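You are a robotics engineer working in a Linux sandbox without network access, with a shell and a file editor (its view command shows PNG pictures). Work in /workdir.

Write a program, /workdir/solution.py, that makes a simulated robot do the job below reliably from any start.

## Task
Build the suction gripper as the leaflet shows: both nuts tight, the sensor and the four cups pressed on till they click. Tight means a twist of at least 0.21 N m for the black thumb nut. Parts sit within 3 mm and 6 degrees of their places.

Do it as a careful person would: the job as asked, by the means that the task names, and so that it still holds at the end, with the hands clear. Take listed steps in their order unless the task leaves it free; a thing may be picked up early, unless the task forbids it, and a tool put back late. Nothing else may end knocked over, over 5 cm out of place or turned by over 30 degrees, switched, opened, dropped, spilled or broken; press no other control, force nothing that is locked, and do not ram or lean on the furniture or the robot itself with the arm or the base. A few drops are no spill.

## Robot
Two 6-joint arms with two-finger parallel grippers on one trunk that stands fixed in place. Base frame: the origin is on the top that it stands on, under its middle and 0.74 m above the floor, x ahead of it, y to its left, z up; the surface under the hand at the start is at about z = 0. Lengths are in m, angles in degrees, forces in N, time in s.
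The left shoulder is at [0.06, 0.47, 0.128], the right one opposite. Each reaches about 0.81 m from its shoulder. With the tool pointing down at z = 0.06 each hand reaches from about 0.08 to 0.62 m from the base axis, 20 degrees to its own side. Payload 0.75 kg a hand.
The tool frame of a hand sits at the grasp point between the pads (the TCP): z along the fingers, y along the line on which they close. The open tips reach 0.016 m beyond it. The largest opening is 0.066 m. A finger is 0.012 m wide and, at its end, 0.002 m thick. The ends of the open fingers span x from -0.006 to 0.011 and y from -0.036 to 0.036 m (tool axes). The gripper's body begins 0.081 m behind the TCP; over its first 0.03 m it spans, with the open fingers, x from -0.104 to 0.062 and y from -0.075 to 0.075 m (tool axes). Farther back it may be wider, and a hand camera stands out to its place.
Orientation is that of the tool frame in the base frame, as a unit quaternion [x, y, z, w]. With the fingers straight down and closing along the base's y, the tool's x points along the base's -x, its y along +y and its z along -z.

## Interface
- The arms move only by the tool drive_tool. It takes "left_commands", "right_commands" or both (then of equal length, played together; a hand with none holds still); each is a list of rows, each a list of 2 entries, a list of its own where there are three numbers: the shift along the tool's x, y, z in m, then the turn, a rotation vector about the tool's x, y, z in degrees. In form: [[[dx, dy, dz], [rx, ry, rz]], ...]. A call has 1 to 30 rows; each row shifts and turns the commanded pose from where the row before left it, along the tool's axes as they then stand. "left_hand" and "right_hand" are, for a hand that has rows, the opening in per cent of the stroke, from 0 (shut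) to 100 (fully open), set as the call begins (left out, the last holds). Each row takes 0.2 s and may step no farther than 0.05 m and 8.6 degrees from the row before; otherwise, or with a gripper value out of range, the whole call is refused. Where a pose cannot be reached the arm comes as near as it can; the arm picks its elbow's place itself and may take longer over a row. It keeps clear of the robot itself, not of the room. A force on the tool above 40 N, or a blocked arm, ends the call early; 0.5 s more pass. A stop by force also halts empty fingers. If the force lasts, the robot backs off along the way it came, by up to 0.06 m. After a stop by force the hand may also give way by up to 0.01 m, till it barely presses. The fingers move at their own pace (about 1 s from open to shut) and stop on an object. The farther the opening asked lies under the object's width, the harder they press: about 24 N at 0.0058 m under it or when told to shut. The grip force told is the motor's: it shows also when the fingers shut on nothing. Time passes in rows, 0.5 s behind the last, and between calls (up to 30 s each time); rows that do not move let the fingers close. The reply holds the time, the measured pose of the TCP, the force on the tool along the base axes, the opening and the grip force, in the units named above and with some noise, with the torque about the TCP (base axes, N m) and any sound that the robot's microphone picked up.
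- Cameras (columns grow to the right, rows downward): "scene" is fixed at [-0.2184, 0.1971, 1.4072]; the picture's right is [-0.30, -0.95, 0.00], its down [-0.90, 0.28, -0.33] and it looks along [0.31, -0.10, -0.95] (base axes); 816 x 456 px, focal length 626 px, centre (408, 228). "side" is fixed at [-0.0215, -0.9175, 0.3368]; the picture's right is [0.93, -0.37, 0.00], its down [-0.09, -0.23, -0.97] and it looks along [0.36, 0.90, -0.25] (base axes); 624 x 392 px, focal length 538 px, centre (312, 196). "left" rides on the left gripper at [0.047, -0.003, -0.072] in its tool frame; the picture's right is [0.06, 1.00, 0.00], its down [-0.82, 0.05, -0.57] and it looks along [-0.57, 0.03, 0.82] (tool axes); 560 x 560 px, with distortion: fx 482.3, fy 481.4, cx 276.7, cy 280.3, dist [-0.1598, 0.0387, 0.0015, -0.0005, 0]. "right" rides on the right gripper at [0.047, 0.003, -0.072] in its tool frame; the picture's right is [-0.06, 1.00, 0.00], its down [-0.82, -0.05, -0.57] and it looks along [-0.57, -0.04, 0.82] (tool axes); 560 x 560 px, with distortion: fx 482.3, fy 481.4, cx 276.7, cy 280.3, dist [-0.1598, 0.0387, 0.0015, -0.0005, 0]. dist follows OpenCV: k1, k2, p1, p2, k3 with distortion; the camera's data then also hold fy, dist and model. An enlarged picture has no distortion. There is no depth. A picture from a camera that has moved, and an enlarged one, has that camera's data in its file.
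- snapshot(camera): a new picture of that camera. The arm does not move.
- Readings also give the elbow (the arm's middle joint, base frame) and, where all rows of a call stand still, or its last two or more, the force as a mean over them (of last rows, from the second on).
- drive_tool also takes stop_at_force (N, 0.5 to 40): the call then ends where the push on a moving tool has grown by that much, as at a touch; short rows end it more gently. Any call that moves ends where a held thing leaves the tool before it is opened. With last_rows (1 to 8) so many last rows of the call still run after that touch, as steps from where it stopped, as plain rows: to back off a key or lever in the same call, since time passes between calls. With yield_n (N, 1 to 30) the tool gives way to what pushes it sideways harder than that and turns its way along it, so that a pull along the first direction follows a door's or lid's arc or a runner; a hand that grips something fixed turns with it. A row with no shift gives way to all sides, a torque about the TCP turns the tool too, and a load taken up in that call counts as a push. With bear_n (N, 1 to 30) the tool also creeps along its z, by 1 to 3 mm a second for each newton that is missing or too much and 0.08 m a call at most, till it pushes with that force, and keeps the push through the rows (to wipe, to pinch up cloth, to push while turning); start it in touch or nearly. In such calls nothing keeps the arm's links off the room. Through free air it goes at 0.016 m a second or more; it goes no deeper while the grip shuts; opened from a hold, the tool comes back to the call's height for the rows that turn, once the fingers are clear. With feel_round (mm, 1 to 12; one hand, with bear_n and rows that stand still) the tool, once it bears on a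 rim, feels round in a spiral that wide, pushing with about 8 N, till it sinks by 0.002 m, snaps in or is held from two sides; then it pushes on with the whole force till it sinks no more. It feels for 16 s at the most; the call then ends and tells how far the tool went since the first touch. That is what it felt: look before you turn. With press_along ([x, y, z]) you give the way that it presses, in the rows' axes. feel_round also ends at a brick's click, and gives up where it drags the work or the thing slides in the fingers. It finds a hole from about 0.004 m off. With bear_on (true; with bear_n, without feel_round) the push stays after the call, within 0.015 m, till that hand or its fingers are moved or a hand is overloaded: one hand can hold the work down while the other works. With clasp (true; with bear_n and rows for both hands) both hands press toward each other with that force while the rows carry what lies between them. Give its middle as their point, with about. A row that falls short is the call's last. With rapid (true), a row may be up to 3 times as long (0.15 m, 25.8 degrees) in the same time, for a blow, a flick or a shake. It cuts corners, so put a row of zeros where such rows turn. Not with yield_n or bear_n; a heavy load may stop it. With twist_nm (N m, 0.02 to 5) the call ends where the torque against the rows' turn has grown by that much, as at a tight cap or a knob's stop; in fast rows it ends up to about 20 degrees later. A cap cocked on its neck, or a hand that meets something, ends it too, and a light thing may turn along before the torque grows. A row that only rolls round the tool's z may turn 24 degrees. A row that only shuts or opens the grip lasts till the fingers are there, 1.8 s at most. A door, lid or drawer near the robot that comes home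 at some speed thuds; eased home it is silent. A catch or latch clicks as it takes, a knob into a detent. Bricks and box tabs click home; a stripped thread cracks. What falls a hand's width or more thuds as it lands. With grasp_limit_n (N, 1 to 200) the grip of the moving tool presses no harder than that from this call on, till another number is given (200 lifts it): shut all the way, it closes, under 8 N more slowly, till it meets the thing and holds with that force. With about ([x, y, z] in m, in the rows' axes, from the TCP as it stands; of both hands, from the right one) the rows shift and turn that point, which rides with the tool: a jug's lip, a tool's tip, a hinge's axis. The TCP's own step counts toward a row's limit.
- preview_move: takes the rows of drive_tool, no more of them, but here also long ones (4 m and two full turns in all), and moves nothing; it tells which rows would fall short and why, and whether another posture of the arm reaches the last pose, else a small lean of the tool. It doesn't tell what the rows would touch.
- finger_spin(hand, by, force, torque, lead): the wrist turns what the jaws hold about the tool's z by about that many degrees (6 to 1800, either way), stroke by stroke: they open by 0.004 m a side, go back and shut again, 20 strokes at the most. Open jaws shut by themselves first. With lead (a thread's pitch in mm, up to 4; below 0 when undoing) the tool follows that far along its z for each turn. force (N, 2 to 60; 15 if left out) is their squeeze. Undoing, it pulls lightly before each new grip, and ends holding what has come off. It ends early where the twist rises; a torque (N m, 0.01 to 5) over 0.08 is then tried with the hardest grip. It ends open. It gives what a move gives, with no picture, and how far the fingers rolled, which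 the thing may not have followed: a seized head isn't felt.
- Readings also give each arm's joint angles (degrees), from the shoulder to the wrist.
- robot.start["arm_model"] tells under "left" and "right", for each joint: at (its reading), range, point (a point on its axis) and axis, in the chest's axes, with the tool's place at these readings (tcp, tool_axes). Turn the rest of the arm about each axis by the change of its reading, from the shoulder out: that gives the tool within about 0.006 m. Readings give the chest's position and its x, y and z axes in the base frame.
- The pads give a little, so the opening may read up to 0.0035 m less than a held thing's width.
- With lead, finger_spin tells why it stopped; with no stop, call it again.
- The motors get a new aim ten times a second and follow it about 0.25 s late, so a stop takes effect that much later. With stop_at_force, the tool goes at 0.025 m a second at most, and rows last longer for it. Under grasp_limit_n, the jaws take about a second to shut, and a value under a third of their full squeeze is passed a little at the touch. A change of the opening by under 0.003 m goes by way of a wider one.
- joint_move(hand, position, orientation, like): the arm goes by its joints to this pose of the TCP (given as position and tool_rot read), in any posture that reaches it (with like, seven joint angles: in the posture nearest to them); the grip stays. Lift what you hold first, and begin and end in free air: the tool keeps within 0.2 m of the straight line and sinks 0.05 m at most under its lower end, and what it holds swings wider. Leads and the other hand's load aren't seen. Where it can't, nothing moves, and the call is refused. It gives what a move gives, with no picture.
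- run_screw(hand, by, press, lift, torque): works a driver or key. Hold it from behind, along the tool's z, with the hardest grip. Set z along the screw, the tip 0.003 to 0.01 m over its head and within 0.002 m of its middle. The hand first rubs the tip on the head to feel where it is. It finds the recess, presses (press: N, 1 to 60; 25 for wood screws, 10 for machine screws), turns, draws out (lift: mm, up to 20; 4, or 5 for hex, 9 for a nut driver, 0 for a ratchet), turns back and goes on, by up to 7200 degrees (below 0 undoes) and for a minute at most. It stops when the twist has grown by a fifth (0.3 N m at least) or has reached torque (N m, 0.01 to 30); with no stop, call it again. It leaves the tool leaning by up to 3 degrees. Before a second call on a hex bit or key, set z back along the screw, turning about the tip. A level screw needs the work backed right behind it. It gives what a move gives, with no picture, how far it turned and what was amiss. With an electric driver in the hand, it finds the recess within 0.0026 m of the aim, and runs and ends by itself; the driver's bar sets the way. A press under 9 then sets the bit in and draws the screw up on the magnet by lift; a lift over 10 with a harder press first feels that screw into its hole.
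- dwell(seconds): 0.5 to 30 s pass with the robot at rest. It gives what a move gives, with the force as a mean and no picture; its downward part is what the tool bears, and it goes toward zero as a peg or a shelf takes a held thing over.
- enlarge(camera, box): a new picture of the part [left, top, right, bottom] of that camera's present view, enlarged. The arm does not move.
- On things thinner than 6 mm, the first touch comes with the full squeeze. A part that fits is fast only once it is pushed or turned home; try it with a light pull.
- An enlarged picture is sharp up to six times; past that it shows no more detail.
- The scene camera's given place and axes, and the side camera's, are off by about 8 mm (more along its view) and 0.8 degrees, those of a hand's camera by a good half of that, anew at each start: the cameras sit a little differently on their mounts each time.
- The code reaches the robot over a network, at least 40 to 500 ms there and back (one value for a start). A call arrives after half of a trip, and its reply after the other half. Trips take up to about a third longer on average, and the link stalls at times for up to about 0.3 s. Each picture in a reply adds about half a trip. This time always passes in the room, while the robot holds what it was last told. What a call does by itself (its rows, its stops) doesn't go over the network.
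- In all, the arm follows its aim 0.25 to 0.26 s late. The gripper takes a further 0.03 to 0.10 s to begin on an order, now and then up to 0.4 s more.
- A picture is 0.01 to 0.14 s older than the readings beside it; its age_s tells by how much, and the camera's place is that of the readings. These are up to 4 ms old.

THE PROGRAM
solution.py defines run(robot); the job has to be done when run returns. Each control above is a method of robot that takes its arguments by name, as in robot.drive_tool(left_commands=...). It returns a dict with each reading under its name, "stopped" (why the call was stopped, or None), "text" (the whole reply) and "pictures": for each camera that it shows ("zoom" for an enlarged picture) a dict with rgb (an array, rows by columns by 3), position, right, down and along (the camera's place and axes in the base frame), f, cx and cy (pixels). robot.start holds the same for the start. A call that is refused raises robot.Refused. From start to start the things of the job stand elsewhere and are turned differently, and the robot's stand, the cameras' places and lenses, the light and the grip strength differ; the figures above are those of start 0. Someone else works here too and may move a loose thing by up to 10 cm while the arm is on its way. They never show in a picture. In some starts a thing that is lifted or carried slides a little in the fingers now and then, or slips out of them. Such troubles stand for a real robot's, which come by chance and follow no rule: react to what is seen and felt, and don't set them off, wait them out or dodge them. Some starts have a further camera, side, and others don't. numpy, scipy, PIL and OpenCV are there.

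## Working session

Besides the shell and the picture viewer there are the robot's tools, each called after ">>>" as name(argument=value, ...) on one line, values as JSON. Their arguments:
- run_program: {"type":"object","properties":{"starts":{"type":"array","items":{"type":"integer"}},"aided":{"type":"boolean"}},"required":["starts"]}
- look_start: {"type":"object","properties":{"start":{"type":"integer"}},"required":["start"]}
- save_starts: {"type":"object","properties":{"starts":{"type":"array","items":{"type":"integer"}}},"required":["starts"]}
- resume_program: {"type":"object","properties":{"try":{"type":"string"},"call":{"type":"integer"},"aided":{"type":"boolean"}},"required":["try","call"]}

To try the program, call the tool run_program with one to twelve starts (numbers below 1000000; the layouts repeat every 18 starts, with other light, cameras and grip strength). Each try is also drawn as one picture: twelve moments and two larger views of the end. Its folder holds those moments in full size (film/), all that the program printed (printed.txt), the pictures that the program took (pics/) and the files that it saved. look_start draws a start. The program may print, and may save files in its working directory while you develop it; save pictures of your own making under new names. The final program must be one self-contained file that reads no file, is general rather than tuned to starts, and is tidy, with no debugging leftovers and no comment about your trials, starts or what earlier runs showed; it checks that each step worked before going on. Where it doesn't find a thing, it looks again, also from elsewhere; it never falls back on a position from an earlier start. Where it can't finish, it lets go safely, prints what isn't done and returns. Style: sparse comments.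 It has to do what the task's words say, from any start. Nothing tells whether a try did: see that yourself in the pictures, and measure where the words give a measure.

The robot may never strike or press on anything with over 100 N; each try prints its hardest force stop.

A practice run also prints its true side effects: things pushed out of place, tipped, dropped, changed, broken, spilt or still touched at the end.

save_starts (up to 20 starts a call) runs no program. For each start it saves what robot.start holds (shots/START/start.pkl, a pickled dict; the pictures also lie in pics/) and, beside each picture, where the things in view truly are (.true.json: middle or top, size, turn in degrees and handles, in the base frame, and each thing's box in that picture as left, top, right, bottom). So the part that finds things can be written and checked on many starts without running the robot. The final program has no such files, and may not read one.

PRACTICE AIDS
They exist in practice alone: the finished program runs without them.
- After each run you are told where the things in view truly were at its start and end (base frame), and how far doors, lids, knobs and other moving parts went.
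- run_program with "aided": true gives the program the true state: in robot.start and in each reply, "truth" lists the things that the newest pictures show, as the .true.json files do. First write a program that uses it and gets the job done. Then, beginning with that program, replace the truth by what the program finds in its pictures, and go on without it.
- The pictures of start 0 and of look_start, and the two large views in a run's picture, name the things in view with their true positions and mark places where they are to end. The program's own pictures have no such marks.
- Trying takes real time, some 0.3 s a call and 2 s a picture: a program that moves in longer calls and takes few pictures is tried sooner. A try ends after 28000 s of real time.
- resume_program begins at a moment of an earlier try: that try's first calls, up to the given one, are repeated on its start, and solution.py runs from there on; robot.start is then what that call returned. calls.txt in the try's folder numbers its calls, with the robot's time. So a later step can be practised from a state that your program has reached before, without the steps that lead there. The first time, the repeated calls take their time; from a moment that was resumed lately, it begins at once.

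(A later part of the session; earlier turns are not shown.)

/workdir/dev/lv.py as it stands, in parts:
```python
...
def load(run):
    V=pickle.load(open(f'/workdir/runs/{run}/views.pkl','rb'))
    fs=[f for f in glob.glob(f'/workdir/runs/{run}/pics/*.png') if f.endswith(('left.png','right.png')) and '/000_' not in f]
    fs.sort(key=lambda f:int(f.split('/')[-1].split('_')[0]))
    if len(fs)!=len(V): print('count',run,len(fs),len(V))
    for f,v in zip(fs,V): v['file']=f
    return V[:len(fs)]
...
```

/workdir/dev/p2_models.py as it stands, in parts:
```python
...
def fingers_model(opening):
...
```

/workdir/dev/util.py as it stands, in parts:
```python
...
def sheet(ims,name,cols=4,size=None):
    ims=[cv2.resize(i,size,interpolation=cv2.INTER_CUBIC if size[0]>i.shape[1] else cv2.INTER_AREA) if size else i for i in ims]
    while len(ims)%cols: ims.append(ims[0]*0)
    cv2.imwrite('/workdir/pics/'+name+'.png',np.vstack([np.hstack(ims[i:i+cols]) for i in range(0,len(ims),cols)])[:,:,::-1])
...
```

View /workdir/pics/a.png

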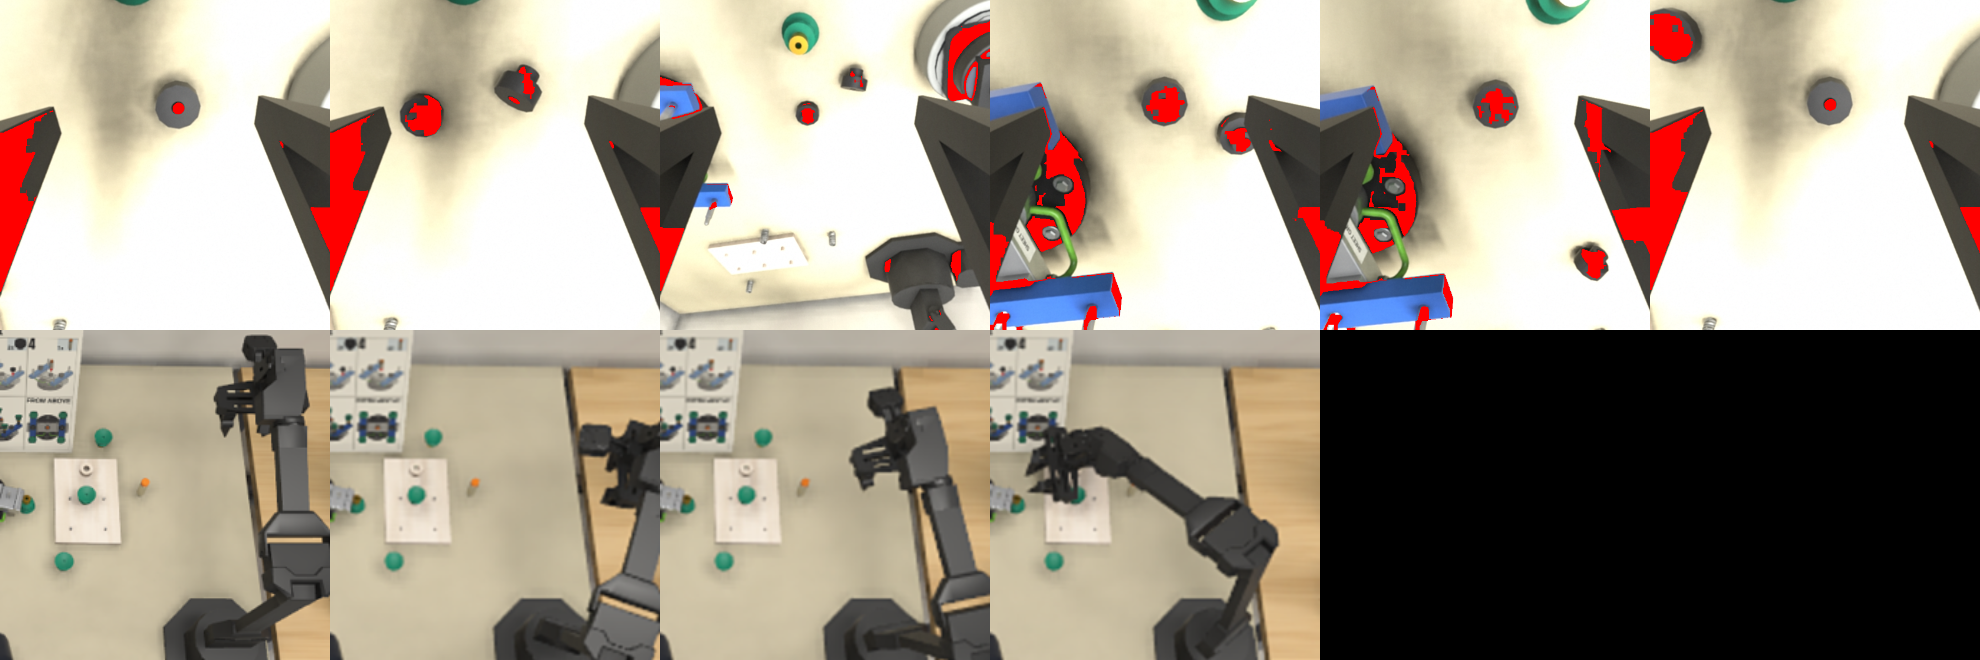

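```bash
cd /workdir/dev; cat > t35.py <<'E'
from t32 import *
F=fingers_model(0.0)
out=[]
for s in [315,317,318,319,320,321,322,323,324,325,326][int(sys.argv[1])::2]:
    run=f'036_start{s}'; sc=[]; cache={}
    for f in sorted(glob.glob(f'/workdir/runs/{run}/pics/*t.png')):
        n=f.split('/')[-1][:-4]; side=n.split('_')[1]
        if n.startswith('000'): continue
        g=cv2.resize(cv2.imread(f,0),(56,56),interpolation=cv2.INTER_AREA).astype(float)
        # shut fingers: dark on both sides of the middle, far down the picture
        sc.append((max(g[27:33,19:23].mean(),g[27:33,34:38].mean(),g[20:23,25:32].mean())/np.percentile(g,85),s,n))
    out+=sorted(sc)[:4]
pickle.dump(out,open(f'/tmp/o{sys.argv[1]}.pkl','wb'))
E
(timeout 80 python3 t35.py 0 &) ; timeout 80 python3 t35.py 1; sleep 4; python3 - <<'E'
import pickle,cv2,numpy as np
from PIL import Image
from util import sheet
o=sorted(pickle.load(open('/tmp/o0.pkl','rb'))+pickle.load(open('/tmp/o1.pkl','rb')))[:24]; ims=[]
for sc,s,n in o:
    im=cv2.resize(np.array(Image.open(f'/workdir/runs/036_start{s}/pics/{n}.png').convert('RGB')),(220,220),interpolation=cv2.INTER_AREA); cv2.putText(im,f'{s} {n} {sc:.2f}',(2,14),0,0.5,(255,0,0),1); ims.append(im)
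sheet(ims,'a',8)
import glob; ims=[]
for s in [315,317,318,319,320,321,322,323,324,325,326]:
    im=np.array(Image.open(sorted(glob.glob(f'/workdir/runs/036_start{s}/film/*.png'))[-1]).convert('RGB')); h,w=im.shape[:2]
    im=cv2.resize(im[int(.15*h):int(.9*h),int(.15*w):int(.8*w)],(520,340),interpolation=cv2.INTER_CUBIC); cv2.putText(im,str(s),(2,16),0,0.6,(255,0,0),2); ims.append(im)
sheet(ims,'b',4)
E
```

```text
(no output)
```

View /workdir/pics/a.png

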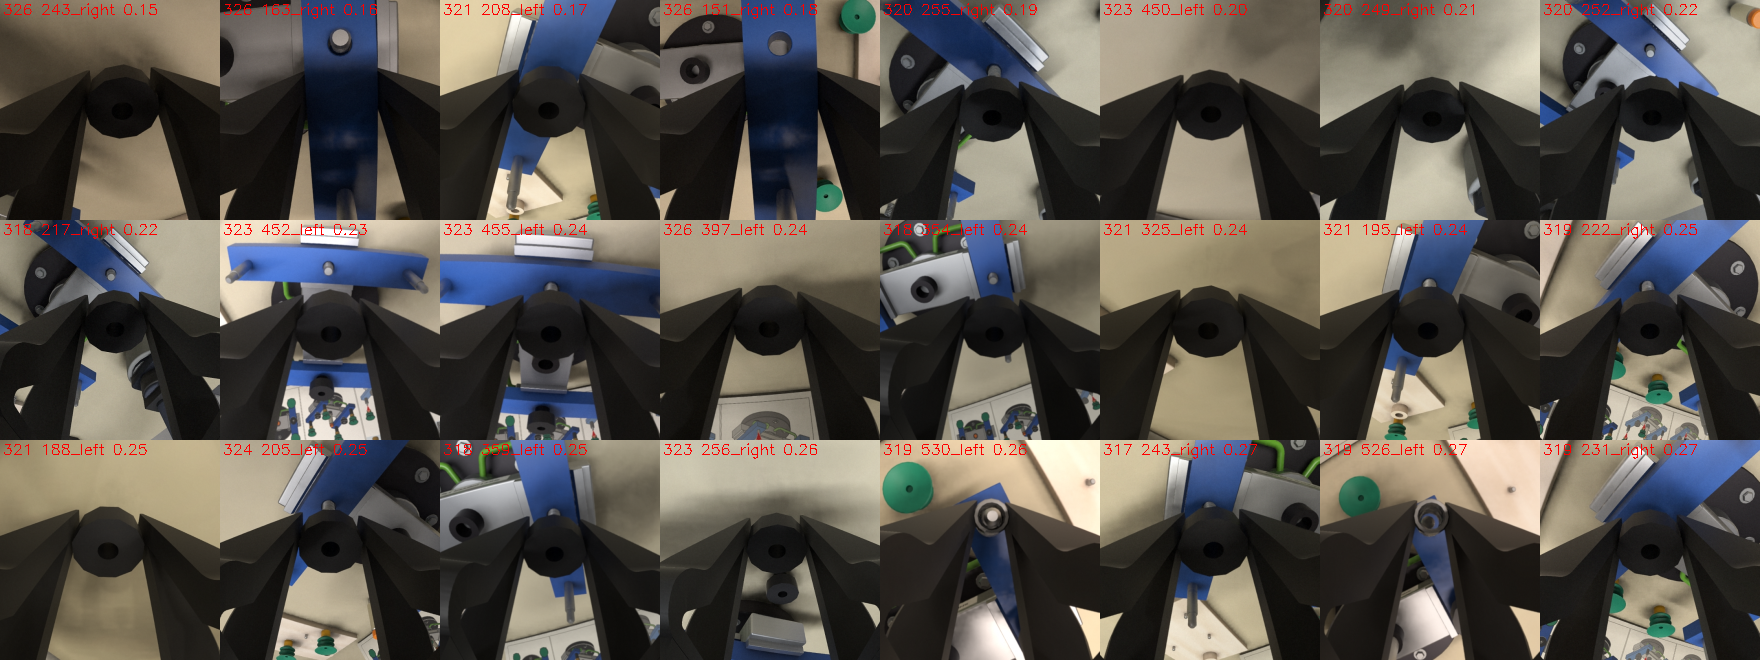

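View /workdir/pics/b.png

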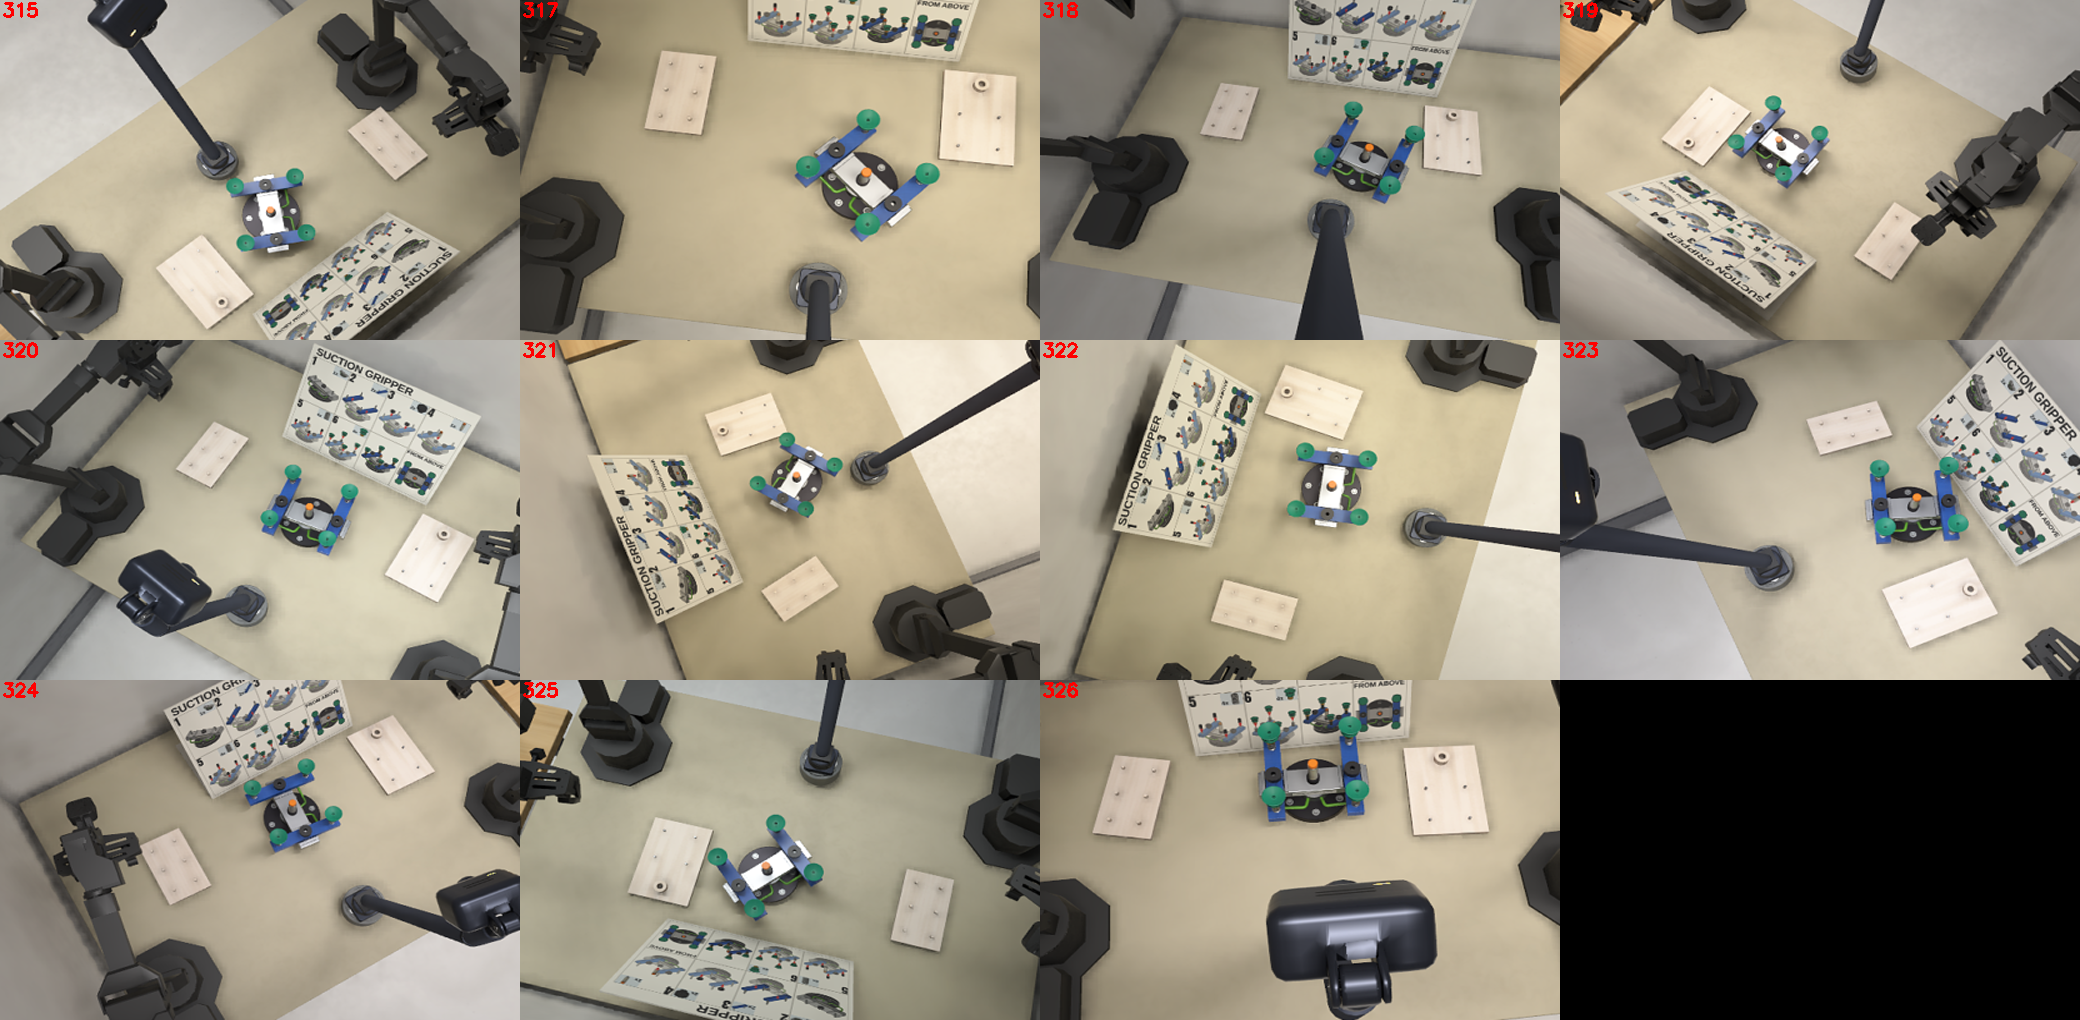

